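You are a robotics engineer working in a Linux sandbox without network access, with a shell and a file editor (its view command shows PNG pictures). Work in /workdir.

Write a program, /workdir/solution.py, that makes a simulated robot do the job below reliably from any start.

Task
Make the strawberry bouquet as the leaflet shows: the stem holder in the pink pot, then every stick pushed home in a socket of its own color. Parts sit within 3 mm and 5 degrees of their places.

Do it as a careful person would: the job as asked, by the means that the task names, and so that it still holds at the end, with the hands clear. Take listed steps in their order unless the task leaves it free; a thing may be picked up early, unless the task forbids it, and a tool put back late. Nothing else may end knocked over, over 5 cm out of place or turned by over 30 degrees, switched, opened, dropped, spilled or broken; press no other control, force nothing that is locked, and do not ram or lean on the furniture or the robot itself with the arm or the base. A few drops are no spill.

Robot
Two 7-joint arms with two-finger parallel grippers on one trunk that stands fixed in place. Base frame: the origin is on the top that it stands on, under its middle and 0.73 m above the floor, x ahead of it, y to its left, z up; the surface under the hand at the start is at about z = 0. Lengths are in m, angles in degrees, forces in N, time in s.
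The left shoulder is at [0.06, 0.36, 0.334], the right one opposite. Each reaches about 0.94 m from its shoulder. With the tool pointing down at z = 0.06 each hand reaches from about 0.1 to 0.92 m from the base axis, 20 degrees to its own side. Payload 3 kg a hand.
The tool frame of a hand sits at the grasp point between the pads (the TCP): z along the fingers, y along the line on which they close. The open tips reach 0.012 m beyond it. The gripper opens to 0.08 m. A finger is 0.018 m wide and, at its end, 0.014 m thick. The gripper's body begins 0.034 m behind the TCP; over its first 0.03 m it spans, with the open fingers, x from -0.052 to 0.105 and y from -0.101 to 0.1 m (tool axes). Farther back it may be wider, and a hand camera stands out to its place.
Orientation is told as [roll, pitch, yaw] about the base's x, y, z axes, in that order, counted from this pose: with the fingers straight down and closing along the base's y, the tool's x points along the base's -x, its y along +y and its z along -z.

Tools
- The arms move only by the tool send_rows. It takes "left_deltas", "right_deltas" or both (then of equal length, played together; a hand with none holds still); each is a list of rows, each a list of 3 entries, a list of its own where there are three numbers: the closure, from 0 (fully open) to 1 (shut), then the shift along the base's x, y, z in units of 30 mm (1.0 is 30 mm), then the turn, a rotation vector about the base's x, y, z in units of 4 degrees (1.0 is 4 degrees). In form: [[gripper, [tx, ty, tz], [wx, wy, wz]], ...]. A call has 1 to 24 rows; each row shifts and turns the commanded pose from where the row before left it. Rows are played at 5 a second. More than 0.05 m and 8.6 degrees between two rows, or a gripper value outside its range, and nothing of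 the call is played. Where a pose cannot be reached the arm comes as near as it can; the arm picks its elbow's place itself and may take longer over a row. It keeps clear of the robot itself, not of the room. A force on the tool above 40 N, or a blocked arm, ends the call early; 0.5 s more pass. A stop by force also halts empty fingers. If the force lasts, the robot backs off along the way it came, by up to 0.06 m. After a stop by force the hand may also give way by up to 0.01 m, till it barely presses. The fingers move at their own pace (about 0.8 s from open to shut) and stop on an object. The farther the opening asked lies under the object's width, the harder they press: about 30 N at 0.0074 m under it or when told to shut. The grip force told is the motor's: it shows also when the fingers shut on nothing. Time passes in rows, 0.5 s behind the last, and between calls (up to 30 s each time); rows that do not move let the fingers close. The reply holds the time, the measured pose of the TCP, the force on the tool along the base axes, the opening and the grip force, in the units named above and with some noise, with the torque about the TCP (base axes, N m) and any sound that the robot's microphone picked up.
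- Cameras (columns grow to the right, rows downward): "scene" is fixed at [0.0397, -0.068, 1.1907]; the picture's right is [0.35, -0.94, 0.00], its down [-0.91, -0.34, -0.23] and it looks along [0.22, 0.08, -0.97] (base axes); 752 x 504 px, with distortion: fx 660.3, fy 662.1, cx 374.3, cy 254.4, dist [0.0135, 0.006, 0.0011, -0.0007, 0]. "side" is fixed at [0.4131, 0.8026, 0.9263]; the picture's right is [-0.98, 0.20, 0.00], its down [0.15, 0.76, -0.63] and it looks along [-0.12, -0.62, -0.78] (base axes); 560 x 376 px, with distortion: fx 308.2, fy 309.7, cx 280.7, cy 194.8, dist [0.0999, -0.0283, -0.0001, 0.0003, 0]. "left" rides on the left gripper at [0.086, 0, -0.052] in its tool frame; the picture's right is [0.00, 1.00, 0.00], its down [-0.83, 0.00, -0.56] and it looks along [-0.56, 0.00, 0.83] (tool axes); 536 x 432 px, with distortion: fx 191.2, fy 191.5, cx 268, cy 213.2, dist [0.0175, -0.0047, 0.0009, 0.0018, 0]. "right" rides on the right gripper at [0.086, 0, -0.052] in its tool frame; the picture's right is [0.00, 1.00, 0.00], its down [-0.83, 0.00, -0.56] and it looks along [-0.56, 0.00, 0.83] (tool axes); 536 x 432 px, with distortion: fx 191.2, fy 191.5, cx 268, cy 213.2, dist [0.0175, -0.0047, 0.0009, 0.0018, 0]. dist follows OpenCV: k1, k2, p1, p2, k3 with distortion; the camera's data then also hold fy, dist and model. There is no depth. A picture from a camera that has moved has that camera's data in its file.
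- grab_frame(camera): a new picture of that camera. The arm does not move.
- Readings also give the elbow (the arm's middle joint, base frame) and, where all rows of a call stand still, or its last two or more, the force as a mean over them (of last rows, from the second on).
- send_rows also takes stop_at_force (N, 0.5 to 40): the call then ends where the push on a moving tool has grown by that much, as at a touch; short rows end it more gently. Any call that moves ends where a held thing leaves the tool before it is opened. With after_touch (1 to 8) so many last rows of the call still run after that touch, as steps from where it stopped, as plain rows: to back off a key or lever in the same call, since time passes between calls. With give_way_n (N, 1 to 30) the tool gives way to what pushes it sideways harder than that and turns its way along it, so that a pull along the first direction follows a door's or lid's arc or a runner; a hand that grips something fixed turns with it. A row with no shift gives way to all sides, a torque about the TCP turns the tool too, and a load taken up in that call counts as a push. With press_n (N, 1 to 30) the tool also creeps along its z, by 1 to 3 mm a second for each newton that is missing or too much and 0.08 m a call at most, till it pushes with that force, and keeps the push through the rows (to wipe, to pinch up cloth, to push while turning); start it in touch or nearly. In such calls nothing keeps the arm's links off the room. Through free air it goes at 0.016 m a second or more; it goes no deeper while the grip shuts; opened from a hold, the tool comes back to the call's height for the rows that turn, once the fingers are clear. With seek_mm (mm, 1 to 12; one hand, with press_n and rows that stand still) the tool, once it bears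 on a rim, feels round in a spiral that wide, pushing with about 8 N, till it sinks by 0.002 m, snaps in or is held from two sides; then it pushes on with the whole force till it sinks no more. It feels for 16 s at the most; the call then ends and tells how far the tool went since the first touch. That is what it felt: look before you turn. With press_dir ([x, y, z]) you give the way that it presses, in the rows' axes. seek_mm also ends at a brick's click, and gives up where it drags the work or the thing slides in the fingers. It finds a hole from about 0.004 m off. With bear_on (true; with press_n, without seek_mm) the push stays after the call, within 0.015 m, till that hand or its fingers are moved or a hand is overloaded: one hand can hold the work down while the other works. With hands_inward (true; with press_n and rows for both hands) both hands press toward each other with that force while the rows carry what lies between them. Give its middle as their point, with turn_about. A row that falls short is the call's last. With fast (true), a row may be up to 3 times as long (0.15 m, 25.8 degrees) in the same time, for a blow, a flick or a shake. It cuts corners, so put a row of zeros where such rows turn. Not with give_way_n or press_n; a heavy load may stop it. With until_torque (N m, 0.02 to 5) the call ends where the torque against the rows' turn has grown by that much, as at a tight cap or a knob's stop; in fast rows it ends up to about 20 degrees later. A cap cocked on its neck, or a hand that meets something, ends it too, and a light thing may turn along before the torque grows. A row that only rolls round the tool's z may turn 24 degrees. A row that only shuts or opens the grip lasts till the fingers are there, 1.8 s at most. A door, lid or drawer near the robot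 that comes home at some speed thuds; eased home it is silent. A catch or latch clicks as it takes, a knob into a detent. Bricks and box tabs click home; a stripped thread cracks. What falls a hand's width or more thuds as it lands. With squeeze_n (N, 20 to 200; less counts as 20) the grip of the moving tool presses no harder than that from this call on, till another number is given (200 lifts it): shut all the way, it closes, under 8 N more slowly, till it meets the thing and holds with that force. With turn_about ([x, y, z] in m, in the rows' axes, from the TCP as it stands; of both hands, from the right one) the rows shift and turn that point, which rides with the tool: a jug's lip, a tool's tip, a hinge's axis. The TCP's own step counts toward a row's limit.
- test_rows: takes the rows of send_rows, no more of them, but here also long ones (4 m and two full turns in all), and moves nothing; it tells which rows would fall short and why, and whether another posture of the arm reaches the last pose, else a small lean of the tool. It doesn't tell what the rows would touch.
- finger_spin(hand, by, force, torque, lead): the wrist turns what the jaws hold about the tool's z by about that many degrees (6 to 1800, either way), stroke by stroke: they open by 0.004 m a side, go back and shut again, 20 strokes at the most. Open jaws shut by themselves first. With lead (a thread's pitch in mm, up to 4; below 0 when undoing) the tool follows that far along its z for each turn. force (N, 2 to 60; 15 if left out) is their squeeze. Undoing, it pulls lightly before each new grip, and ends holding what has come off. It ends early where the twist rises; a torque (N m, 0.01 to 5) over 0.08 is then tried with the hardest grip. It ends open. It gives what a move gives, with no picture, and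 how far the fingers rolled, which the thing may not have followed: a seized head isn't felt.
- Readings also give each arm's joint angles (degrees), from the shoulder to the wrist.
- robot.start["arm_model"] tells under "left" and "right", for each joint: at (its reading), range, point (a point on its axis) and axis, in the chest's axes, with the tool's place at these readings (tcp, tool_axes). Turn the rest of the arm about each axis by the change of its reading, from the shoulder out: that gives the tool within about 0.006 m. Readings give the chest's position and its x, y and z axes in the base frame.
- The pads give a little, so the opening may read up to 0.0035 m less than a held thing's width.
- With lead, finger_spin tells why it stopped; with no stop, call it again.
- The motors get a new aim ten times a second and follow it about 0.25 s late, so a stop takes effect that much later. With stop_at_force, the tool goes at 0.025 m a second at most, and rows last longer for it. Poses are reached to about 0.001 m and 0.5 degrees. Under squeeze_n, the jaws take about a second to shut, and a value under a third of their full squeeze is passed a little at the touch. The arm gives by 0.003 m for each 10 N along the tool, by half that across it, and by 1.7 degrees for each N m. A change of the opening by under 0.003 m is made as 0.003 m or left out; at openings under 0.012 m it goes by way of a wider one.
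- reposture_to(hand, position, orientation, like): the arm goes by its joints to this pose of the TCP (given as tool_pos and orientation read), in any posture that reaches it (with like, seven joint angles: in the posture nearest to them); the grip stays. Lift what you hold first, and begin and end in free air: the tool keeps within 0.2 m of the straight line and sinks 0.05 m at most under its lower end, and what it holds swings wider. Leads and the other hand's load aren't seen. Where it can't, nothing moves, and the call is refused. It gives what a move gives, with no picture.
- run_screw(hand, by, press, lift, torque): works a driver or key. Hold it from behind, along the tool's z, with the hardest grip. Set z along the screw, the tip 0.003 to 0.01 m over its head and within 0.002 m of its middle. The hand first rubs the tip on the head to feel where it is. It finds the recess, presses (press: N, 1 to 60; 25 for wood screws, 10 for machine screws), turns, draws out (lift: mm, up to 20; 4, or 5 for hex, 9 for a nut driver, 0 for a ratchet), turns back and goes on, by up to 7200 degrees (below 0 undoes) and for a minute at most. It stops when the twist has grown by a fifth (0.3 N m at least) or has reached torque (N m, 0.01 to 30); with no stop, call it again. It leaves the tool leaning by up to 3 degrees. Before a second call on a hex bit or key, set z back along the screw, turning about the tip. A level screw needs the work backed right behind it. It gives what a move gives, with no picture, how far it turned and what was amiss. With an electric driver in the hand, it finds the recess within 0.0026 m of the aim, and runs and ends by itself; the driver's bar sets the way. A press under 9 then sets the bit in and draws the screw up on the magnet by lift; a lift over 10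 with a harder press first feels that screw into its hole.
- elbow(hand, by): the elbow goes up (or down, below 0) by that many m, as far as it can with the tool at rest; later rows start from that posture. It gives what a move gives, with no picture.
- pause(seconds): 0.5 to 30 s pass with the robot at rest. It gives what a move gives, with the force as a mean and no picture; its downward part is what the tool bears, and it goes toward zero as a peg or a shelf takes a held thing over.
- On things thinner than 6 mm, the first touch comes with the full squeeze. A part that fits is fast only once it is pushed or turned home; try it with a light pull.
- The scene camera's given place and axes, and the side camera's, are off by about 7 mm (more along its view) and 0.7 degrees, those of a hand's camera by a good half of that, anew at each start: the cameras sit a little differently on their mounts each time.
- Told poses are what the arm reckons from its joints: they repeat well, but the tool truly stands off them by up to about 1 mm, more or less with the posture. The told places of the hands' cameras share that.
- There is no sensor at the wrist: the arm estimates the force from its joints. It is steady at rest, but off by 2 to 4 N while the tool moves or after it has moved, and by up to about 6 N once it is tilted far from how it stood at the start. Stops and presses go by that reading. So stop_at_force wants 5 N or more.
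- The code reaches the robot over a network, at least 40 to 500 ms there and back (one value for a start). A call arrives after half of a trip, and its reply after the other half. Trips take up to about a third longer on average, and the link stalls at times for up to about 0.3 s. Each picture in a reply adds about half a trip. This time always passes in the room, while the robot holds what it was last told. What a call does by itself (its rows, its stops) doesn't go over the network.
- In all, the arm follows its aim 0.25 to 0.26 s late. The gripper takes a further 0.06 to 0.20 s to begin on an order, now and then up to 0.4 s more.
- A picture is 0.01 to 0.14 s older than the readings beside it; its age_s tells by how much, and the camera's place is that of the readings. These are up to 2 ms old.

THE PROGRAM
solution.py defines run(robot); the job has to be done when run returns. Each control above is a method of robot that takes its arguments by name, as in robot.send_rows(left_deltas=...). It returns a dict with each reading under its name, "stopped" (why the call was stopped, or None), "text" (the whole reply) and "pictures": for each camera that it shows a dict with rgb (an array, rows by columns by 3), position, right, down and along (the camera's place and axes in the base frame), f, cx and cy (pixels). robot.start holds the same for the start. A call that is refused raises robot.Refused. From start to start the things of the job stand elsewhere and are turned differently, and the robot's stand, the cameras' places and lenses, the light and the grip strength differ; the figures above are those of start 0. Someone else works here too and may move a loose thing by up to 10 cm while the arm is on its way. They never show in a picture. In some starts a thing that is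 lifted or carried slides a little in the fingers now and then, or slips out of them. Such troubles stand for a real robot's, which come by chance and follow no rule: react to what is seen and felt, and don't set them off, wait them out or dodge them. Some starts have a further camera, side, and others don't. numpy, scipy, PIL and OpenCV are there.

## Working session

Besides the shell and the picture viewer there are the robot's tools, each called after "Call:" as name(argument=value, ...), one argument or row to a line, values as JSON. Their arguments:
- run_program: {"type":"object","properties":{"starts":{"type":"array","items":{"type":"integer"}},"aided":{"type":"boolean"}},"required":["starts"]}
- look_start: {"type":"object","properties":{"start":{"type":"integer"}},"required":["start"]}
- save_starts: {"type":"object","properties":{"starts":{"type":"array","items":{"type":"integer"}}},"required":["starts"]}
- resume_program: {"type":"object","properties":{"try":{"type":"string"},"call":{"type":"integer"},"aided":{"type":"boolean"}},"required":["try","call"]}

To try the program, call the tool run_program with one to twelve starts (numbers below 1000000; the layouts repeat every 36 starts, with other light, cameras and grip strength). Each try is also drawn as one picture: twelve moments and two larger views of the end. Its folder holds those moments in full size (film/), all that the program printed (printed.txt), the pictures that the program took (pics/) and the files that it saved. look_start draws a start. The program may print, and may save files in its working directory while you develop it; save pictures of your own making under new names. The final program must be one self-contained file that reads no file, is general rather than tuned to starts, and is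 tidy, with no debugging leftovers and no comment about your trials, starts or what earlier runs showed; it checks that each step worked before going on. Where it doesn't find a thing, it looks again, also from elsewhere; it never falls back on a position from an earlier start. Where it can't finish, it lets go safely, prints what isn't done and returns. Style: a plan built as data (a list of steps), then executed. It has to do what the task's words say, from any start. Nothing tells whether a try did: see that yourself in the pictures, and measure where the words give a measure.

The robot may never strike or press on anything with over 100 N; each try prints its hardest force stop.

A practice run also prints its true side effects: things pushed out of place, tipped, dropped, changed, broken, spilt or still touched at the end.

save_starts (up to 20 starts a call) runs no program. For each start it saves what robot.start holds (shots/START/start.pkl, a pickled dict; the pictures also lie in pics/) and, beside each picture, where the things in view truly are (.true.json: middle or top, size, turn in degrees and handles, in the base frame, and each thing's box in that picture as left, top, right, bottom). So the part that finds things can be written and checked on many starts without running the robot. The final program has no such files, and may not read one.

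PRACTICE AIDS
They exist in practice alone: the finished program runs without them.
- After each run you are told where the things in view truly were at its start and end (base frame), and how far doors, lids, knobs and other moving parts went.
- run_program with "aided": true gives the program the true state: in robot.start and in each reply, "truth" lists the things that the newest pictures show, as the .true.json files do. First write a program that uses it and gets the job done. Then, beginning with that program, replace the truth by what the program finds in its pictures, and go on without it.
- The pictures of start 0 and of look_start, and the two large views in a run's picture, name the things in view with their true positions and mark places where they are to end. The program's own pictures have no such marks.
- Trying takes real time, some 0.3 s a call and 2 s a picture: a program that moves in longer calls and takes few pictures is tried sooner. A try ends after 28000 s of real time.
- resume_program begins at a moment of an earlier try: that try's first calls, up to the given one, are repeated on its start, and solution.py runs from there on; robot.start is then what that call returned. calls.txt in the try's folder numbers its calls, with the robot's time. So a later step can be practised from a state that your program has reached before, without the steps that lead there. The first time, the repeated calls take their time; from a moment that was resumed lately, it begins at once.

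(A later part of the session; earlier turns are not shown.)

```bash
cd /workdir && cat src/h_plan.py
```

```text
# ---------------------------------------------------------------------------- ways to do things

RUN_UP = 70 * MM  # straight part before a grasp
BACK_OFF = 38 * MM  # straight part after letting go
STAGING = 12 * MM  # height of a stick's tip over its socket where the straight part begins
LIFT = 0.11
RELEASE = 7 * MM  # how far each finger moves to let go in free air
PLANTING_ANGLES = np.arange(-30, 41, 10) * DEG
HAND_OVER_COST = 3.0
IMPOSSIBLE = 100.0  # a cost from which on a way is not taken
# A grasp is set by: distance below the head, angle of the tip from the fingers toward the camera, roll round the
# stick, skew of the pads, how far the fingers stop short, how far they stand aside, and their play on either side.
GRASP_UNITS = np.array([MM, DEG, DEG, DEG, MM, MM, MM])
HEAD_LIMITS = np.array([[0, -115, -360, -65, 0, -3, 3.5], [0, 115, 360, 65, 7, 3, 8]]) * GRASP_UNITS
SHAFT_LIMITS = np.array([[32, -150, -360, -15, 0, -5, 4.5], [140, 150, 360, 15, 9, 5, 9]]) * GRASP_UNITS


@dataclass(eq=False)
class Grasps:
    """Tool poses in a thing's frame, one or a stack of them."""
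    tool: np.ndarray
    width: np.ndarray
    opening: np.ndarray
    cost: np.ndarray
    settings: np.ndarray

    def __getitem__(self, index):
        return Grasps(*(column[index] for column in vars(self).values()))

    def __add__(self, more):
        return Grasps(*map(np.concatenate, zip(vars(self).values(), vars(more).values())))

    @property
    def on_head(self):
        return self.settings[..., 0] == 0


@dataclass(eq=False)
class Way:
    """A tool pose that a hand can get to on a straight line from a posture."""
    hand: Hand
    tool: np.ndarray
    posture: np.ndarray
    cost: float
    choice: int
    thing: Thing = None
    grasp: Grasps = None
    exit: list = None
    socket: int = None


def stick_grasps(kind, settings):
    on_head = settings[:, :1] == 0
    settings = np.where(on_head, np.clip(settings, *HEAD_LIMITS), np.clip(settings, *SHAFT_LIMITS))
    below, angle, roll, skew, short, aside, play = settings.T
    on_head = on_head[:, 0]
    np.minimum(below, kind.length - 5 * MM, out=below)
    if kind.flat:
        roll[on_head] = np.round(roll[on_head] / (np.pi / 2)) * np.pi / 2
        skew[on_head & (np.abs(np.sin(roll)) < 0.5)] = 0
    tools = pose(np.outer(-below, EZ), spin(2, roll) @ spin(1, -angle) @ TOOL_DOWN @ spin(2, skew))
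    points = place(invert(tools[on_head]), HEART if kind.flat else BERRY)
    touching = [side * points[..., 1:2] > (side * points[..., 1:2]).max(1, keepdims=True) - MM for side in (1, -1)]
    one, two = ((points * near).sum(1) / near.sum(1) for near in touching)
    middle, width = np.zeros((len(tools), 3)), np.full(len(tools), 2 * SHAFT_RADIUS)
    middle[on_head], width[on_head] = (one + two) / 2, np.ptp(points[..., 1], axis=1)
    cost = ((below - 55 * MM) / 0.045) ** 2 + ((np.abs(angle) - np.pi / 2) / 0.7) ** 2 + (skew / 0.2) ** 2 + 0.3 * (angle < 0)
    cost[on_head] = (angle_between(one - two, EY) / 0.25) ** 4 + np.abs(skew[on_head])
    cost += tight(10 * MM - short + 2 * MM * on_head, 3 * MM) + tight(play - np.abs(aside), 3 * MM) + (aside / 0.008) ** 2
    return Grasps(tools @ pose(middle + np.outer(aside, EY) - np.outer(short, EZ)), width, width + 2 * play, cost, settings)


def rolls_of(kind, step):
    """The turns about its shaft that leave a stick looking the same."""
    return np.arange(0, 360, 180 if kind.flat else step) * DEG


def head_grasps(kind, rolls=None, plays=(5 * MM, 8 * MM)):
    rolls = rolls_of(kind, 15) if rolls is None else rolls
    return stick_grasps(kind, grid([0], PLANTING_ANGLES, rolls, [0], [4 * MM], [0], plays))


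def shaft_grasps(kind):
    return stick_grasps(kind, grid(np.arange(40, kind.length / MM - 8, 15), [-110, -90, -70, 70, 90, 110],
                                   np.arange(0, 360, 15), [0], [2], [0], [9]) * GRASP_UNITS)


def holder_grasps():
    """From above, by the middle socket."""
    turns = np.arange(0, 360, 7.5) * DEG
    return Grasps(pose(EZ * 47 * MM, spin(2, turns) @ TOOL_DOWN), *np.outer([16 * MM, 32 * MM, 0], np.ones(len(turns))),
                  np.zeros((len(turns), 7)))


def clear_of(thing, grasps):
    """Those of the grasps whose open hand comes in without touching the thing."""
    fingers, body = hand_gaps(grasps.tool, grasps.opening, thing.filling, RUN_UP)
    return grasps[(fingers > 0.5 * MM) & (body > 3 * MM)]


def backed(tools, distance=RUN_UP):
    return tools @ pose(-EZ * distance)


def along_path(path, step):
    return np.vstack([np.linspace(a, b, int(norm(b - a) / step) + 2) for a, b in zip([np.zeros(3)] + path, path)])


def tight(gap, scale):
    return 3 * np.minimum(np.exp(np.minimum(-gap / scale, 3)), 2 + np.abs(gap) / scale * 0.5)


def tightness(fingers, body):
    """A cost for small gaps of the fingers and of the gripper's body."""
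    return tight(fingers, 3 * MM) + tight(body, 6 * MM) + IMPOSSIBLE * ((fingers < MM) | (body < 2 * MM))


def cost_of(way):
    return way.cost if way else IMPOSSIBLE


def cheapest(ways):
    return min(ways, key=cost_of, default=None)


def thinned(costs):
    """The possible choices, cheapest first, and ever fewer of the dearer ones."""
    order = np.argsort(costs)[:(costs < IMPOSSIBLE).sum()]
    ranks = np.unique((1.02 ** np.arange(400) - 1) // 0.02).astype(int)
    return order[ranks[ranks < len(order)]]


def exits(thing, others):
    """Ways to take the thing out of its place without moving others: lists of shifts."""
    if thing.kind and thing.standing:
        return [[thing.axis * LIFT]]
    ahead = unit(across(thing.axis, EZ)) if thing.kind else thing.frame[:3, 0]
    ways = [spin(2, turn * DEG) @ ahead for turn in (0, 90, -90, 180, 45, -45, 135, -135)]
    paths = [[EZ * LIFT]] + [[(way + EZ * rise) * length, way * length + EZ * LIFT]
                             for length in (0.02, 0.045, 0.08) for rise in (1, 0.15) for way in ways]
    own = thing.balls()
    near = [some[norm(some[:, :3] - thing.position) < 0.25] for some in (other.balls() for other in others)]
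    trees = [(cKDTree(some[:, :3]), np.append(some[:, 3], 0)) for some in near if len(some)]

    def gap(shifts, tree, radii):
        distance, index = tree.query(own[:, :3] + shifts[:, None], distance_upper_bound=0.06)
        return (distance - radii[index] - own[:, 3]).min()

    allowed = [min(gap(np.zeros((1, 3)), *tree), MM) - 1.5 * MM for tree in trees]
    clear = (path for path in paths if all(gap(along_path(path, 2 * MM), *tree) > least for tree, least in zip(trees, allowed)))
    return list(itertools.islice(clear, 4))


def anyhow(hand, grasps):
    return 0.0


def for_laying_down(hand, grasps):
    """Only a stick that is held from its side can be laid down."""
    return IMPOSSIBLE * (np.abs(np.abs(grasps.settings[:, 1]) - np.pi / 2) > 50 * DEG)


class Planner:
    """Looks for ways on the model of the table, with the idle arm at rest."""

    def __init__(self, table, hands, shunned):
        self.table, self.hands, self.shunned = table, hands, shunned
        self.random = np.random.default_rng(len(shunned))

    def clearance(self, hand, things, held=None):
        idle = self.hands[OTHER[hand.name]].arm
        return Clearance(hand.arm, self.table, things, 0.05, idle.balls(rest_posture(idle), 0.05), held)

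    def best_way(self, hand, clear, tools, costs, moves):
        """The cheapest of the tool poses from which the arm can make moves(choice).

        These are lists of poses; the first list leads, backwards, to where the approach begins.
        """
        for tool in self.shunned:
            costs = costs + 5 * np.exp(-(norm(tools[:, :3, 3] - tool[:3, 3]) / 0.015) ** 2
                                       - ((tools[:, :3, :3] - tool[:3, :3]) ** 2).sum((1, 2)) / 0.4)
        order, best = thinned(costs), None
        for batch in np.array_split(order, len(order) // 30 + 1):
            if len(batch) == 0 or costs[batch[0]] + 0.3 > cost_of(best):
                break
            index, postures, strain = clear.postures_for(tools[batch])
            totals = costs[batch[index]] + 0.6 * strain
            for i in np.argsort(totals)[:40]:
                choice = batch[index[i]]
                if totals[i] > cost_of(best):
                    break
                trails = [hand.arm.follow(postures[i], *move, step=0.02) for move in moves(choice)]
                if trails and all(trail is not None for trail in trails) and clear.links(np.vstack(trails)).min() > -3 * MM:
                    best = Way(hand, tools[choice], trails[0][-1], totals[i], choice)
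        return best

    def pick(self, thing, going_on, others=None):
        """The best way to pick the thing up, or None.  going_on(hand, grasps) is the cost of what follows."""
        others = [other for other in (others or self.table.things()) + self.table.next_door if other is not thing]
        paths, things = exits(thing, others), np.vstack([other.balls() for other in others])
        if not paths:
            return None
        clear = {hand: self.clearance(hand, things) for hand in self.hands.values()}
        room = Clearance(None, self.table, things, 0, np.vstack([hand.arm.foot for hand in clear]))

        def rated(grasps):
            grasps = clear_of(thing, grasps[(thing.frame @ grasps.tool)[:, 2, 2] < -0.25])
            tools = thing.frame @ grasps.tool
            gaps = room.hand(tools, grasps.opening, RUN_UP, grasps.width)
            return replace(grasps, cost=grasps.cost + 0.7 * (1 + tools[:, 2, 2]) + tightness(*gaps))

        def best_of(grasps):
            tools = thing.frame @ grasps.tool

            @cache
            def exit_for(choice):
                return next((path for path in paths if tightness(*room.hand(
                    shifted(tools[choice], along_path(path, 8 * MM)), grasps.width[choice])).max() < IMPOSSIBLE), None)

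            def moves(choice):
                path = exit_for(choice)
                return [[backed(tools[choice])], shifted(tools[choice], np.array(path))] if path else []

            way = cheapest([self.best_way(hand, clear[hand], tools, grasps.cost + going_on(hand, grasps), moves)
                            for hand in clear])
            return way and replace(way, thing=thing, grasp=grasps[way.choice], exit=exit_for(way.choice))

        if not thing.kind:
            return best_of(rated(holder_grasps()))
        grasps = rated(head_grasps(thing.kind) + shaft_grasps(thing.kind))
        found = best_of(grasps)
        if found and found.grasp.cost < 2.5:
            return found
        for limits in (HEAD_LIMITS, SHAFT_LIMITS):
            some = rated(stick_grasps(thing.kind, self.grasps_from_above(thing, limits, 1500)))
            for spread in (0.4, 0.25, 0.15, 0.1):
                luck = self.random.gumbel(0, 8 * spread, len(some.cost))
                seeds = np.repeat(some.settings[np.argsort(some.cost % IMPOSSIBLE - luck)[:80]], 6, 0)
                noise = self.random.normal(0, spread, seeds.shape) * [30, 20, 20, 30, 5, 5, 4] * GRASP_UNITS
                some += rated(stick_grasps(thing.kind, seeds + noise * (limits[0] < limits[1])))
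            grasps += some
        return best_of(grasps)

    def near_pot(self, stick):
        return norm(stick.balls()[:, :2] - self.table.pot.position[:2]).min() < 0.19

    def later(self, stick, kinds, going_on):
        """The cost of picking the stick up when it is the last of its kind, and the bouquet has these kinds."""
        rank = KINDS.index(stick.kind)
        staying = [thing for thing in self.table.things() if not thing.kind or KINDS.index(thing.kind) > rank]
        return cost_of(self.pick(stick, going_on, staying + self.table.bouquet(kinds)))

    def most_pressing(self, things, going_on):
        """The way to pick one of the things that is easy now, or that will only get harder; or None."""
        def rank(way):
            stick = way.thing
            if not (stick.kind and self.near_pot(stick) and len(ways) > 1):
                return way.cost
            return 2 * way.cost - min(self.later(stick, KINDS[:KINDS.index(stick.kind) + 1], going_on), way.cost + 15)
        ways = list(filter(None, (self.pick(thing, going_on) for thing in things)))
        return min(ways, key=rank, default=None)

    def fenced_in(self, kind):
        """The way to pick a stick of a later kind that this kind would put out of reach, or None."""
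        rank = KINDS.index(kind)
        for stick in self.table.waiting():
            if KINDS.index(stick.kind) > rank and self.near_pot(stick):
                later = self.later(stick, KINDS[:rank + 1], anyhow)
                way = self.pick(stick, for_laying_down) if later > 12 else None
                if cost_of(way) < later - 5:
                    return way
        return None

    def blocker(self, things, going_on):
        """The way to pick a stick that lies in the way of one of the things, or None."""
        def distance(stick):
            return min(ball_gap(stick.balls()[None], thing.balls())[0] for thing in things if thing is not stick)

        def frees(stick):
            others = [other for other in self.table.things() if other is not stick]
            return any(self.pick(thing, going_on, others) for thing in things if thing is not stick)

        near = sorted((stick for stick in self.table.waiting() if stick not in things and distance(stick) < 0.1), key=distance)
        for stick in sorted(near[:6], key=lambda stick: not frees(stick)):
            way = self.pick(stick, for_laying_down) or self.table.seated and self.pick(stick, anyhow)
            if way:
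                return way
        return None

    def grasps_from_above(self, stick, limits, count):
        """Random settings for grasps that come more or less from above."""
        settings = self.random.uniform(limits[0], np.minimum(limits[1], [stick.kind.length] + [9] * 6), (count, 7))
        up, side = stick.frame[2, :3], self.random.choice([-1, 1], count)
        lean = self.random.normal(0, 1, (2, count)) * self.random.choice([4, 12, 30], (2, count)) * DEG
        settings[:, 1] = side * (np.arccos(up[2]) + lean[0])
        settings[:, 2] = np.arctan2(-side * up[1], -side * up[0]) + lean[1]
        return settings

    def plantings(self, kind, holds, home, things):
        """The tool poses that put a stick home, and for each of the holds the best way of each hand."""
        homes = home @ pose(axes=spin(2, rolls_of(kind, 7.5)))
        rise, opening = home[:3, 2] * (SOCKET_DEPTH + STAGING), kind.thickness + 10 * MM
        clear = {hand: self.clearance(hand, things) for hand in self.hands.values()}
        room = Clearance(None, self.table, things, 0, np.vstack([hand.arm.foot for hand in clear]))
        for hold in holds:
            tools = homes @ invert(hold)
            costs = tightness(*room.hand(tools, opening, BACK_OFF))
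            for share in (0.5, 1):
                gaps = tightness(*room.hand(shifted(tools, rise * share), opening - 8 * MM))
                costs += np.where(gaps < IMPOSSIBLE, 0.2 * gaps, gaps)

            def way_for(hand, tools=tools, costs=costs):
                return self.best_way(hand, clear[hand], tools, costs, lambda choice: (
                    [shifted(tools[choice], rise)], [backed(tools[choice], BACK_OFF)]))
            yield way_for

    def plant(self, hand, urgency):
        """The best way to push the held stick home, or None; urgency is a rebate for each socket."""
        ways, things = [], self.table.obstacles()
        for socket in self.table.free_sockets(hand.held.kind):
            way = next(self.plantings(hand.held.kind, [hand.held.frame], self.table.home(socket), things))(hand)
            ways.append(way and replace(way, socket=socket, cost=way.cost - urgency.get(socket, 0)))
        return cheapest(ways)

    def holder_turn(self):
        """How to turn the holder in the pot, so that its hardest outer socket is as easy as can be."""
        table, outer = copy.copy(self.table), KINDS[-1]
        table.sticks, table.holder = [], make_holder(pose())
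        holds = invert(head_grasps(outer, [0], [0]).tool)[::-2]

        def hardness(socket, things, enough):
            least = IMPOSSIBLE
            for way_for, hand in itertools.product(self.plantings(outer, holds, table.home(socket), things), self.hands.values()):
                least = min(least, cost_of(way_for(hand)))
                if least < enough:
                    break
            return least

        worst = {}
        for turn in np.arange(0, 90, 7.5) * DEG:
            table.holder.frame = pose(table.pot.position + EZ * HOLDER_SEAT, spin(2, turn))
            table.sticks = table.bouquet(KINDS[:-1])
            things, limit, worst[turn] = table.obstacles(), min(worst.values(), default=np.inf), 0
            for socket in sorted(table.free_sockets(outer), key=lambda socket: table.home(socket)[0, 3]):
                if worst[turn] < limit:
                    worst[turn] = max(worst[turn], hardness(socket, things, max(worst[turn], 2)))
        return min(worst, key=worst.get)

    def seat(self, hand, turn):
        """The best way to set the held holder into the pot, or None."""
        seats = pose(self.table.pot.position + EZ * HOLDER_SEAT, spin(2, turn + np.arange(4) * np.pi / 2))
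        tools, clear = seats @ invert(hand.held.frame), self.clearance(hand, self.table.obstacles())
        return self.best_way(hand, clear, tools, tightness(*clear.hand(tools, 0.03, RUN_UP)),
                             lambda choice: [[shifted(tools[choice], EZ * RUN_UP)]])

    def lay_down(self, hand, count=6000):
        """The best way to put the held thing on a free spot of the table, or None."""
        table, thing, uniform = self.table, hand.held, self.random.uniform
        spots = table.middle + uniform([0.17, -0.46, 0], [0.46, 0.5, 0], (count, 3))
        lean = uniform(78, 102, count) * DEG if thing.kind else np.zeros(count)
        tools = pose(spots, spin(2, uniform(0, 7, count)) @ spin(1, lean) @ spin(2, uniform(0, 7, count))) @ invert(thing.frame)
        tools = tools[tools[:, 2, 2] < -0.55][:1200]
        load, fingers = place_balls(tools, thing.balls()), place(tools, both_fingers(FINGER_CORNERS, hand.opening))
        lowest = np.minimum((load[..., 2] - load[..., 3]).min(1), fingers[..., 2].min(1) - MM)
        tools = shifted(tools, np.outer(MM - lowest, EZ))
        load, middles = place_balls(tools, thing.balls()), (tools @ thing.frame)[:, :3, 3]
        clear = self.clearance(hand, table.obstacles())
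        room, from_pot = clear.to_things(load), norm(load[..., :2] - table.pot.position[:2]).min(1)
        costs = (middles[:, 2] / (4 * MM) + 2 * tools[:, 2, 2] + tight(room - 0.02, 0.012) + IMPOSSIBLE * (room < 4 * MM)
                 + tight(from_pot - 0.17, 0.02) + tight(ball_gap(load, np.vstack([clear.bulky, hand.arm.foot])) - 0.04, 0.02)
                 + tightness(np.ones(len(tools)), clear.hand(tools, hand.opening + 0.014, RUN_UP)[1]))
        return self.best_way(hand, clear, tools, costs, lambda choice: (
            [shifted(tools[choice], EZ * RUN_UP)], [backed(tools[choice], BACK_OFF)]))

    def hand_over(self, giver, going_on, count=5000):
        """The best ways for the giver and for the other hand to meet, or None."""
        taker, stick, random = self.hands[OTHER[giver.name]], giver.held, self.random
        grasps = clear_of(stick, head_grasps(stick.kind, plays=[8 * MM]) + shaft_grasps(stick.kind))
        takes = stick.frame @ grasps.tool
        swept = place_balls(backed(pose(), np.array([[0], [0.025], [0.05]])), hand_balls(giver.opening + 2 * RELEASE))
        gaps = hand_gaps(takes, grasps.opening, np.vstack([hand_balls(giver.opening), *swept]), RUN_UP, grasps.width)
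        costs = (grasps.cost + going_on(taker, grasps) + tightness(gaps[0] - MM, gaps[1] - 4 * MM) + 0.5 * takes[:, 2, 0])
        choices = random.choice(np.argsort(costs)[:60], count)
        choices = choices[costs[choices] < IMPOSSIBLE]
        gives = pose(axes=Rotation.from_quat(random.normal(size=(len(choices), 4))).as_matrix())
        meetings = self.table.middle * [1, 0.5, 0] + random.uniform([0.32, -0.12, 0.26], [0.5, 0.12, 0.4], (len(choices), 3))
        gives = shifted(gives, meetings - (gives @ stick.frame)[:, :3, 3])
        tools = {giver: gives, taker: gives @ takes[choices]}
        costs = costs[choices] + sum(2 * (1 - tools[hand][:, :3, 2] @ unit([0.2, -hand.arm.shoulder[1], -0.4] * np.array([0.4, 1, 1])))
                                     for hand in tools)
        some = np.argsort(costs)[:400]
        things, postures, clear = self.table.obstacles(), {}, {}
        for hand in tools:
            clear[hand] = self.clearance(hand, things, stick.balls() if hand is giver else None)
            gap = np.min([*clear[hand].hand(tools[hand][some], 0.05, RUN_UP), clear[hand].load(tools[hand][some])], 0)
            some = some[gap > 0.02]
            index, found, strain = clear[hand].postures_for(tools[hand][some], most=1)
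            order = np.argsort(-strain)
            postures[hand] = dict(zip(some[index[order]], zip(found[order], strain[order])))
            some = some[np.unique(index)]
        totals = {i: costs[i] + 0.6 * sum(postures[hand][i][1] for hand in tools) for i in some}
        for i in sorted(totals, key=totals.get):
            trails = {hand: hand.arm.follow(postures[hand][i][0], backed(tools[hand][i]), step=0.02) for hand in tools}
            if any(trail is None or clear[hand].links(trail).min() < 0 for hand, trail in trails.items()):
                continue
            if all(ball_gap(hand.arm.link_balls(hand.arm.frames(trails[hand])),
                            other.arm.balls(trails[other][0], 0.05)).min() > 0.02 for hand, other in (tools, list(tools)[::-1])):
                return (Way(giver, tools[giver][i], trails[giver][0], totals[i], i),
                        Way(taker, tools[taker][i], trails[taker][-1], totals[i], i, grasp=grasps[choices[i]]))
        return None


class Outlook:
    """What it will cost to get a stick of one kind home, by the hand that has it and by how it holds it."""

    def __init__(self, planner, kind):
        table, hands = planner.table, list(planner.hands.values())
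        holds, things = invert(head_grasps(kind, [0], [0]).tool), table.obstacles()
        sockets = table.free_sockets(kind)
        costs = np.array([[[cost_of(way_for(hand)) for hand in hands]
                           for way_for in planner.plantings(kind, holds, table.home(socket), things)] for socket in sockets])
        # The hardest sockets come first, while they have the fewest neighbours.
        rebates = 1.5 * np.minimum(costs.min((1, 2)), 12)
        costs = np.where(costs < IMPOSSIBLE, costs - rebates[:, None, None], 2 * IMPOSSIBLE).min(0)
        self.kind, self.possible = kind, costs.min() < IMPOSSIBLE
        self.urgency = dict(zip(sockets, rebates + costs.min()))
        self.direct = {hand.name: costs[:, i] - costs.min() for i, hand in enumerate(hands)}

    def handing_on(self, hand, on_head):
        """The cost if the stick has to change hands first."""
        own, other = self.direct[hand.name].min(), self.direct[OTHER[hand.name]].min()
        return np.minimum(own + 2 * HAND_OVER_COST, other + np.where(on_head, 3, 1) * HAND_OVER_COST)

    def going_on(self, hand, grasps):
        _, angle, roll, skew = grasps.settings.T[:4]
        straight = grasps.on_head & (np.abs(skew) < 12 * DEG) & (np.abs(np.sin(roll)) * self.kind.flat < 0.5)
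        direct = np.interp(angle * 0.999, PLANTING_ANGLES, self.direct[hand.name], IMPOSSIBLE, IMPOSSIBLE)
        return np.minimum(np.where(straight, direct, IMPOSSIBLE), self.handing_on(hand, grasps.on_head))
```

```bash
cd /workdir && cat src/e_find.py; cat dev/rec.py dev/show.py dev/fake.py; ls; ls runs 2>/dev/null | tail
```

```text
# ---------------------------------------------------------------------------- finding the things

CELL = 4 * MM
FLOOR_PLAN = np.stack(np.meshgrid(np.arange(0, 0.9, CELL), np.arange(-0.9, 0.9, CELL), [0], indexing="ij"), -1)[:, :, 0]


def layer(views, height, colours, masks=None, plan=FLOOR_PLAN):
    """A map of how much the views agree on each of the colours at this height."""
    shades = [SHADE[colour] for colour in colours]
    return fuse(views, plan + EZ * height, lambda view, pixels: sample(view.shares[..., shades], pixels)
                .reshape(pixels.shape[:-1] + (-1,)), masks).astype(np.float32)


def contrast(image, inside, outside):
    """The image's mean over one stencil less its mean over another, at every place."""
    return cv2.filter2D(image, -1, (inside / inside.sum() - outside / outside.sum()).astype(np.float32),
                        borderType=cv2.BORDER_CONSTANT)


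def match(image, stencils, reach, yaws, allowed):
    """Where, and how turned, stencils(x, y) give the most contrast: (contrast, frame)."""
    cells = np.arange(-int(reach / CELL), int(reach / CELL) + 1) * CELL
    x, y = np.meshgrid(cells, cells, indexing="ij")
    best = (-1, None)
    for yaw in yaws:
        scores = contrast(image, *stencils(x * np.cos(yaw) + y * np.sin(yaw), y * np.cos(yaw) - x * np.sin(yaw))) * allowed
        cell = np.unravel_index(np.argmax(scores), scores.shape)
        if scores[cell] > best[0]:
            best = (scores[cell], pose(FLOOR_PLAN[cell], spin(2, yaw)))
    return best


def band(x, y, inner, outer):
    return (np.hypot(x, y) >= inner) & (np.hypot(x, y) < outer)


def green_extent(views):
    """How far the table's green is seen to reach: (right, left, front)."""
    green = cv2.morphologyEx((layer(views, 0, ["table"])[..., 0] > 0.3).astype(np.uint8), cv2.MORPH_OPEN, np.ones((7, 7)))
    xs, ys = FLOOR_PLAN[green.sum(1) > 12, 0, 0], FLOOR_PLAN[0, green.sum(0) > 12, 1]
    if len(xs) == 0 or len(ys) == 0:
        raise Setback("the table is not in sight")
    return ys.min(), ys.max(), xs.max()


class Table:
    """What is known of the table: the walls to its right and front, and the things on it."""

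    def __init__(self, right, left, front):
        self.right, self.left, self.front = right, left, front
        self.pot = self.holder = self.leaflet = None
        self.racks, self.sticks = [], []
        self.middle = np.array([front - 0.745, left - 0.583, 0])  # where the robot's base would stand in front of it
        # The next workplace, to the left, has a tray and a leaflet of its own.
        self.next_door = [make_block(pose([front - 0.505, left + 0.125, 0]), (0.29, 0.22)),
                          make_leaflet(pose([front - 0.228, left + 0.265, 0]))]

    def inside(self, points, front=0.0):
        return (points[..., 1] > self.right) & (points[..., 1] < self.left) & (points[..., 0] < self.front - front)

    def fixed_gap(self, points):
        return np.min([points[..., 2], points[..., 1] - self.right, self.front - points[..., 0]], 0)

    def things(self):
        return [thing for thing in (self.pot, self.holder, self.leaflet) if thing] + self.racks + self.sticks

    def obstacles(self, *ignored):
        return np.vstack([thing.balls() for thing in self.things() + self.next_door if thing not in ignored])

    def unseen(self):
        """A roof over the room that things may take up wherever they stand."""
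        foot = self.front - 0.275
        roof = grid(span(0.22, foot - 0.05, 0.02), span(self.right + 0.1, self.left, 0.02), [0.155])
        slope = grid(span(foot, self.front - 0.09, 0.015), span(self.right + 0.2, self.left - 0.2, 0.02), [0])
        bouquet = [stick.position + rings([(0.04, 0.01), (0.08, 0.01)], 16) for stick in self.sticks if stick.socket is not None]
        return balls(np.vstack([roof, slope + np.outer(slope[:, 0] - foot, 1.5 * EZ)] + bouquet), 0.01)

    @property
    def seated(self):
        return (self.holder is not None and norm((self.holder.position - self.pot.position)[:2]) < 8 * MM
                and abs(self.holder.position[2] - HOLDER_SEAT) < 3 * MM)

    def free_sockets(self, kind):
        taken = [stick.socket for stick in self.sticks]
        return [socket for socket, (wanted, _) in enumerate(SOCKETS) if wanted is kind and socket not in taken]

    def waiting(self, kind=None):
        return [stick for stick in self.sticks if stick.socket is None and kind in (None, stick.kind)]

    def bouquet(self, kinds):
        """The sticks of these kinds as they will stand."""
        return [Stick(kind, self.home(socket), socket=socket) for socket, (kind, _) in enumerate(SOCKETS) if kind in kinds]

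    def remove(self, thing):
        if thing is self.holder:
            self.holder = None
        else:
            self.sticks.remove(thing)

    def mouth(self, socket):
        return self.holder.frame @ SOCKETS[socket][1]

    def home(self, socket):
        """The frame of a stick that is pushed home in the socket."""
        return self.mouth(socket) @ pose(EZ * (SOCKETS[socket][0].length - SOCKET_DEPTH))


def find_furniture(table, views):
    """The pot, the racks and the leaflet."""
    on_table = table.inside(FLOOR_PLAN)
    radius, height = POT_RIM
    score, frame = match(layer(views, height, ["pink"])[..., 0], lambda x, y: (
        band(x, y, radius - 10 * MM, radius), band(x, y, radius + 4 * MM, radius + 14 * MM)), 0.09, [0], on_table)
    if score < 0.12:
        raise Setback("the pot is not in sight")
    table.pot = make_pot(frame)

    wood = layer(views, RACK_HEIGHT, ["wood"])[..., 0]
    for holes in RACK_HOLES:
        def block(x, y):
            beyond = np.maximum(np.abs(x) - holes[0] * RACK_PITCH / 2, np.abs(y) - holes[1] * RACK_PITCH / 2)
            return beyond < 0, (beyond > 0) & (beyond < 0.02)
        score, frame = match(wood, block, 0.17, np.arange(-90, 90, 3) * DEG, on_table)
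        if score < 0.25:
            raise Setback("a rack is not in sight")
        table.racks.append(make_block(frame, np.array(holes) * RACK_PITCH))

    def foot(x, y):
        beyond = np.abs(y) - LEAFLET_WIDTH / 2
        return ((x > -0.008) & (x < 0) & (beyond < 0)) | ((np.abs(x) < 0.02) & (beyond > 0) & (beyond < 0.04)), \
            (x > 0) & (x < 0.03) & (beyond < 0)
    score, frame = match(layer(views, 0, ["table"])[..., 0], foot, 0.26, np.arange(-40, 41, 2) * DEG,
                         table.inside(FLOOR_PLAN, front=0.08) & (FLOOR_PLAN[..., 0] > 0.3))
    if score < 0.3:
        raise Setback("the leaflet is not in sight")
    table.leaflet = make_leaflet(frame)


def find_holder(table, views):
    """The holder, on the table or in the pot."""
    _, frame = match(layer(views, 5 * MM, ["leaf"])[..., 0], lambda x, y: (
        band(x, y, 0, HOLDER_RADIUS), band(x, y, HOLDER_RADIUS, 0.07)), 0.075, [0], table.inside(FLOOR_PLAN))
    spots = np.vstack([place(mouth, np.outer([-4 * MM, -14 * MM], EZ)) for _, mouth in SOCKETS])
    shades = np.repeat([SHADE[kind.socket_colour] for kind, _ in SOCKETS], 2)
    x, y, yaw = grid(span(-6, 6, 3) * MM, span(-6, 6, 3) * MM, np.arange(-45, 45, 2) * DEG).T
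    frames = np.vstack([pose(middle + np.outer(x, EX) + np.outer(y, EY), spin(2, yaw))
                        for middle in (frame[:3, 3], table.pot.position + EZ * HOLDER_SEAT)])
    votes = fuse(views, place(frames, spots), lambda view, pixels: sample(view.shares, pixels))
    scores = votes[:, np.arange(len(spots)), shades].mean(1)
    if scores.max() < 0.15:
        raise Setback("the stem holder is not in sight")
    table.holder = make_holder(frames[np.argmax(scores)])


class StickSearch:
    """Finds the sticks one by one, the surest first; what is explained no longer counts as evidence."""

    def __init__(self, table, views, in_hand):
        self.table, self.views, self.in_hand = table, views, in_hand
        self.masks = [view.open.copy() for view in views]
        self.explain(table.pot.position + rings([POT_RIM, (0.05, 0)]))
        for thing in filter(None, (table.leaflet, table.holder)):
            for solid in thing.solids:
                if solid.colour != "leaf":
                    self.explain(place(thing.frame, solid.points))

    def explain(self, points):
        for view, mask in zip(self.views, self.masks):
            view.paint(mask, points, 1)

    def missing(self, kind):
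        return kind.count - sum(thing.kind is kind for thing in self.table.sticks + self.in_hand)

    def head_votes(self, sticks):
        """How much of each stick's head shows in its colour."""
        spots = np.array([place(stick.frame, stick.core) for stick in sticks])
        votes = fuse(self.views, spots, lambda view, pixels: sample(view.shares, pixels), self.masks)
        return votes[np.arange(len(sticks)), :, [SHADE[stick.kind.colour] for stick in sticks]].mean(1)

    def shaft_votes(self, kind, head, axes):
        """How much a shaft shows behind the head, for each direction."""
        spots = head - axes[:, None] * span(28 * MM, kind.length - 4 * MM, 8 * MM)[:, None]
        votes = fuse(nearest_views(self.views, head), spots, lambda view, pixels: sample(view.ridges, pixels))
        return np.sort(votes, 1)[:, :int(0.85 * votes.shape[1])].mean(1)

    def settle(self, stick):
        """The guess, turned and fitted to the pictures."""
        if stick.kind.flat:
            turned = [Stick(stick.kind, stick.frame @ pose(axes=spin(2, roll)), stick.racked, stick.socket)
                      for roll in np.arange(0, 180, 10) * DEG]
            stick = turned[np.argmax(self.head_votes(turned))]
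        fit([stick], nearest_views(self.views, stick.position), (4, 2.5, 1.5))
        return stick

    def standing_guesses(self):
        guesses = [Stick(kind, self.table.home(socket), socket=socket)
                   for socket, (kind, _) in enumerate(SOCKETS) if self.table.seated]
        for rack, holes in zip(self.table.racks, RACK_HOLES):
            feet = grid(*[(np.arange(count) - (count - 1) / 2) * RACK_PITCH for count in holes], [RACK_FLOOR])
            guesses += [Stick(kind, rack.frame @ pose(foot + EZ * kind.length), racked=True)
                        for foot in feet for kind in KINDS]
        return [self.settle(stick) for stick, vote in zip(guesses, self.head_votes(guesses)) if vote > 0.2]

    def loose_guesses(self):
        table, count = self.table, 6000
        near_table = (FLOOR_PLAN[0, :, 1] > table.right) & (FLOOR_PLAN[0, :, 1] < table.left + 0.15)
        plan = FLOOR_PLAN[FLOOR_PLAN[:, 0, 0] < table.front][:, near_table]
        heights = np.arange(6, 120, 8) * MM
        axes = heading(np.arange(count) * np.pi * (3 - 5 ** 0.5), np.arcsin(np.linspace(-0.65, 1, count)))
        x, y = np.meshgrid(*[np.arange(-8, 9) * CELL] * 2)
        kinds = [kind for kind in KINDS if self.missing(kind)]
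        maps = [layer(self.views, height, [kind.colour for kind in kinds], self.masks, plan) for height in heights if kinds]
        for index, kind in enumerate(kinds):
            scores = np.array([contrast(one[..., index], band(x, y, 0, 14 * MM), band(x, y, 0.022, 0.032))
                               + cv2.blur(one[..., index], (5, 5)) for one in maps]) / 2
            peaks = np.argwhere((scores == ndimage.maximum_filter(scores, (5, 7, 7))) & (scores > 0.15))
            for level, row, column in sorted(peaks, key=lambda peak: -scores[tuple(peak)])[:self.missing(kind) + 4]:
                head = plan[row, column] + EZ * heights[level]
                possible = axes[head[2] - axes[:, 2] * kind.length > -6 * MM]
                votes, tried = self.shaft_votes(kind, head, possible), []
                enough = 0.7 * votes.max()
                while len(tried) < 4 and votes.max() > enough:
                    axis = possible[np.argmax(votes)]
                    votes[possible @ axis > np.cos(12 * DEG)] = 0
                    tried.append(self.settle(Stick(kind, pose(head, axes_from(axis)))))
                yield from tried

    def take_best(self, guesses, needed):
        sharp = {stick: 1 if stick.standing else np.sqrt(support(stick, nearest_views(self.views, stick.position)).prod())
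                 for stick in guesses}
        while guesses:
            scores = self.head_votes(guesses) * [sharp[stick] for stick in guesses]
            if scores.max() < needed:
                self.table.rest.append((needed, scores.max()))
                return
            best = guesses[np.argmax(scores)]
            best.score = scores.max()
            self.table.sticks.append(best)
            self.explain(place(best.frame, best.solids[0].points))
            self.table.rest += [(needed, c) for s, c in zip(guesses, scores) if not self.missing(best.kind) and s.kind is best.kind and norm(s.position - best.position) > 0.018]
            guesses = [stick for stick in guesses if self.missing(stick.kind) and norm(stick.position - best.position) > 0.018]

    def run(self):
        self.table.rest = []
        self.take_best(self.standing_guesses(), 0.45)
        self.take_best(list(self.loose_guesses()), 0.12)


def read_table(views, in_hand):
    """A model of the table from the pictures of a survey; the cameras are trued up on the way."""
    table = Table(*green_extent(views))
    cameras = list({view.camera: None for view in views})
    find_furniture(table, views)
    things = [table.pot, table.leaflet] + table.racks
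    fit(things, views, (7, 5, 3, 2), things + cameras)
    if all(thing.kind for thing in in_hand):
        find_holder(table, views)
        fit([table.holder], views, (3, 2, 1.5))
    StickSearch(table, views, in_hand).run()
    fit(table.things(), views, (2, 1.5), table.things() + cameras + [view.wobble for view in views])
    return table


exec(open('/workdir/dev/env.py').read())
def rec(run): 
    d=glob.glob(f'/workdir/runs/{run}')[0]; R=pickle.load(open(d+'/rec.pkl','rb')); R['dir']=d; return R
KBY={k.colour:k for k in KINDS}
def pic(R,i):
    if 'P' not in R:
        R['P']=[None]+[next(iter(rep['pictures'].items())) for c,kw,rep in R['calls'] if c=='grab_frame']
        R['F']=[None]+[f for f in sorted(glob.glob(R['dir']+'/pics/*.png')) if not f.split('/')[-1].startswith('000')]
    p=dict(R['P'][i][1]); p['rgb']=cv2.imread(R['F'][i])[...,::-1].copy(); return p
def mkview(R,d):
    c=Camera(); c.frame=d['cam']; c.green=d['green']; p=pic(R,d['pic']); v=View(p,c); v.told=d['told']; v.open=cv2.imdecode(d['open'],0).astype('f4'); v.rgb=cv2.undistort(p['rgb'],v.lens,np.array(p['dist'])); v.pic=d['pic']; return v
def mkthing(d):
    t=make_holder(d['frame']) if d['name']=='holder' else make_pot(d['frame']) if d['name']=='pot' else Stick(KBY[d['name']],d['frame'],d['racked'],d['socket'])
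    t.hinge=d['hinge']; t.leeway=d['leeway']; return t
def events(R,what,pics=None): return [e for e in R['events'] if e['what']==what and (pics is None or e['views'][-1]['pic'] in pics)]
def show(R,e,size=110,scale=3,gain=1.3,which='after'):
    v=mkview(R,e['views'][-1]); t=mkthing(e[which]); im=draw(v,[t],scale,gain=gain)
    px=v.project(t.balls()[:,:3])[0].clip(0,[535,431]); c=((px.min(0)+px.max(0))/2).clip(size,[536-size,432-size]).astype(int)
    im=im[(c[1]-size)*scale:(c[1]+size)*scale,(c[0]-size)*scale:(c[0]+size)*scale].copy(); cv2.putText(im,'%s#%d'%(e['what'],v.pic),(4,16),0,.6,(0,255,255),2); return im
exec(open('/workdir/dev/rec.py').read())
R=rec(sys.argv[1]); ims=[]
for a in sys.argv[2:]:
    ims+=[show(R,e,90) for e in events(R,'hold' if a[0]=='h' else 'find',[int(a[1:])])]
mont(ims,'/workdir/v/a.png',min(3,len(ims)))
# runs solution.py on a purely kinematic robot with the vision's verdicts stubbed: catches slips in the code
import sys,os,time,pickle; sys.path.insert(0,'/workdir')
from lib0 import load
exec(compile(open('/workdir/solution.py').read(),'solution.py','exec'))
_e=open('/workdir/dev/env.py').read(); exec(_e[_e.index('def load_table'):_e.index('def top_map')])
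K=int(sys.argv[1]); os.makedirs(f'/tmp/fake{K}',exist_ok=True); os.chdir(f'/tmp/fake{K}')
class Fake:
    class Refused(Exception): pass
    def __init__(s,k): s.start=load(k); s.r=dict(s.start); s.arms={h:Arm(h,s.start) for h in HANDS}; s.want=0
    def q(s,h): return np.array(s.r[h+'_joint angles'])*DEG*s.arms[h].sense
    def put(s,h,q):
        s.r=dict(s.r); T=s.arms[h].tool(q); s.r[h+'_tool_pos']=T[:3,3]; s.r[h+'_orientation']=Rotation.from_matrix(T[:3,:3]@TOOL_DOWN).as_euler('xyz',degrees=True); s.r[h+'_joint angles']=q/DEG*s.arms[h].sense; s.r['time_s']+=1; s.r['pictures']={}
    def reposture_to(s,hand,position,orientation,like): s.put(hand,np.array(like)*DEG*s.arms[hand].sense); return s.r
    def send_rows(s,**kw):
        for h in HANDS:
            R=kw.get(h+'_deltas')
            if R:
                assert len(R)<=24 and all(norm(np.array(r[1]))*.03<=.05 and norm(np.array(r[2]))*4<=8.6 for r in R)
                T=s.arms[h].tool(s.q(h)); G=pose(T[:3,3]+.03*np.sum([r[1] for r in R],0),Rotation.from_rotvec(4*DEG*np.sum([r[2] for r in R],0)).as_matrix()@T[:3,:3])
                t=s.arms[h].follow(s.q(h),G)
                if t is None: print('NOFOLLOW'); i,q=s.arms[h].solve(G,slack=0); t=[q[np.argmin(norm(q-s.q(h)))]]
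                s.put(h,t[-1]); s.r[h+'_opening']=.08*(1-R[-1][0]) if R[-1][0]<1 else s.want if s.r[h+'_opening']>s.want+.002 else s.r[h+'_opening']
        return s.r
    def grab_frame(s,camera):
        p=dict(s.start['pictures'][camera]); T=s.arms[camera].tool(s.q(camera))@CAMERA_MOUNT; p.update(position=T[:3,3],right=T[:3,0],down=T[:3,1],along=T[:3,2]); return dict(pictures={camera:p})
F=Fake(K); _T=[]
def read_table(views,held):
    if not _T: _T.append(load_table(K))
    return _T[0]
_fit,_bo=fit,borne_out
def fit(things,views,*a,**k): _fit([t.at(t.frame) for t in things],views[-1:],(2,))
def borne_out(t,v): _bo(t,v); return True
_co=Job.close_on
def co(s,t,w,*a): F.want=float(w.grasp.width)-.001; return _co(s,t,w,*a)
Job.close_on=co
run(F)
__pycache__
backup
base_ex.py
build.sh
data
dev
ex1.py
ex2.py
ex3.py
ex_common.py
fit1.py
fit2.py
kin.py
lib0.py
mont.py
pics
rect.py
runs
shots
solution.py
src
start0
v
011_start22
011_start23
011_start24
012_start0
012_start3
012_start6
013_start0
013_start1
013_start3
013_start6
```

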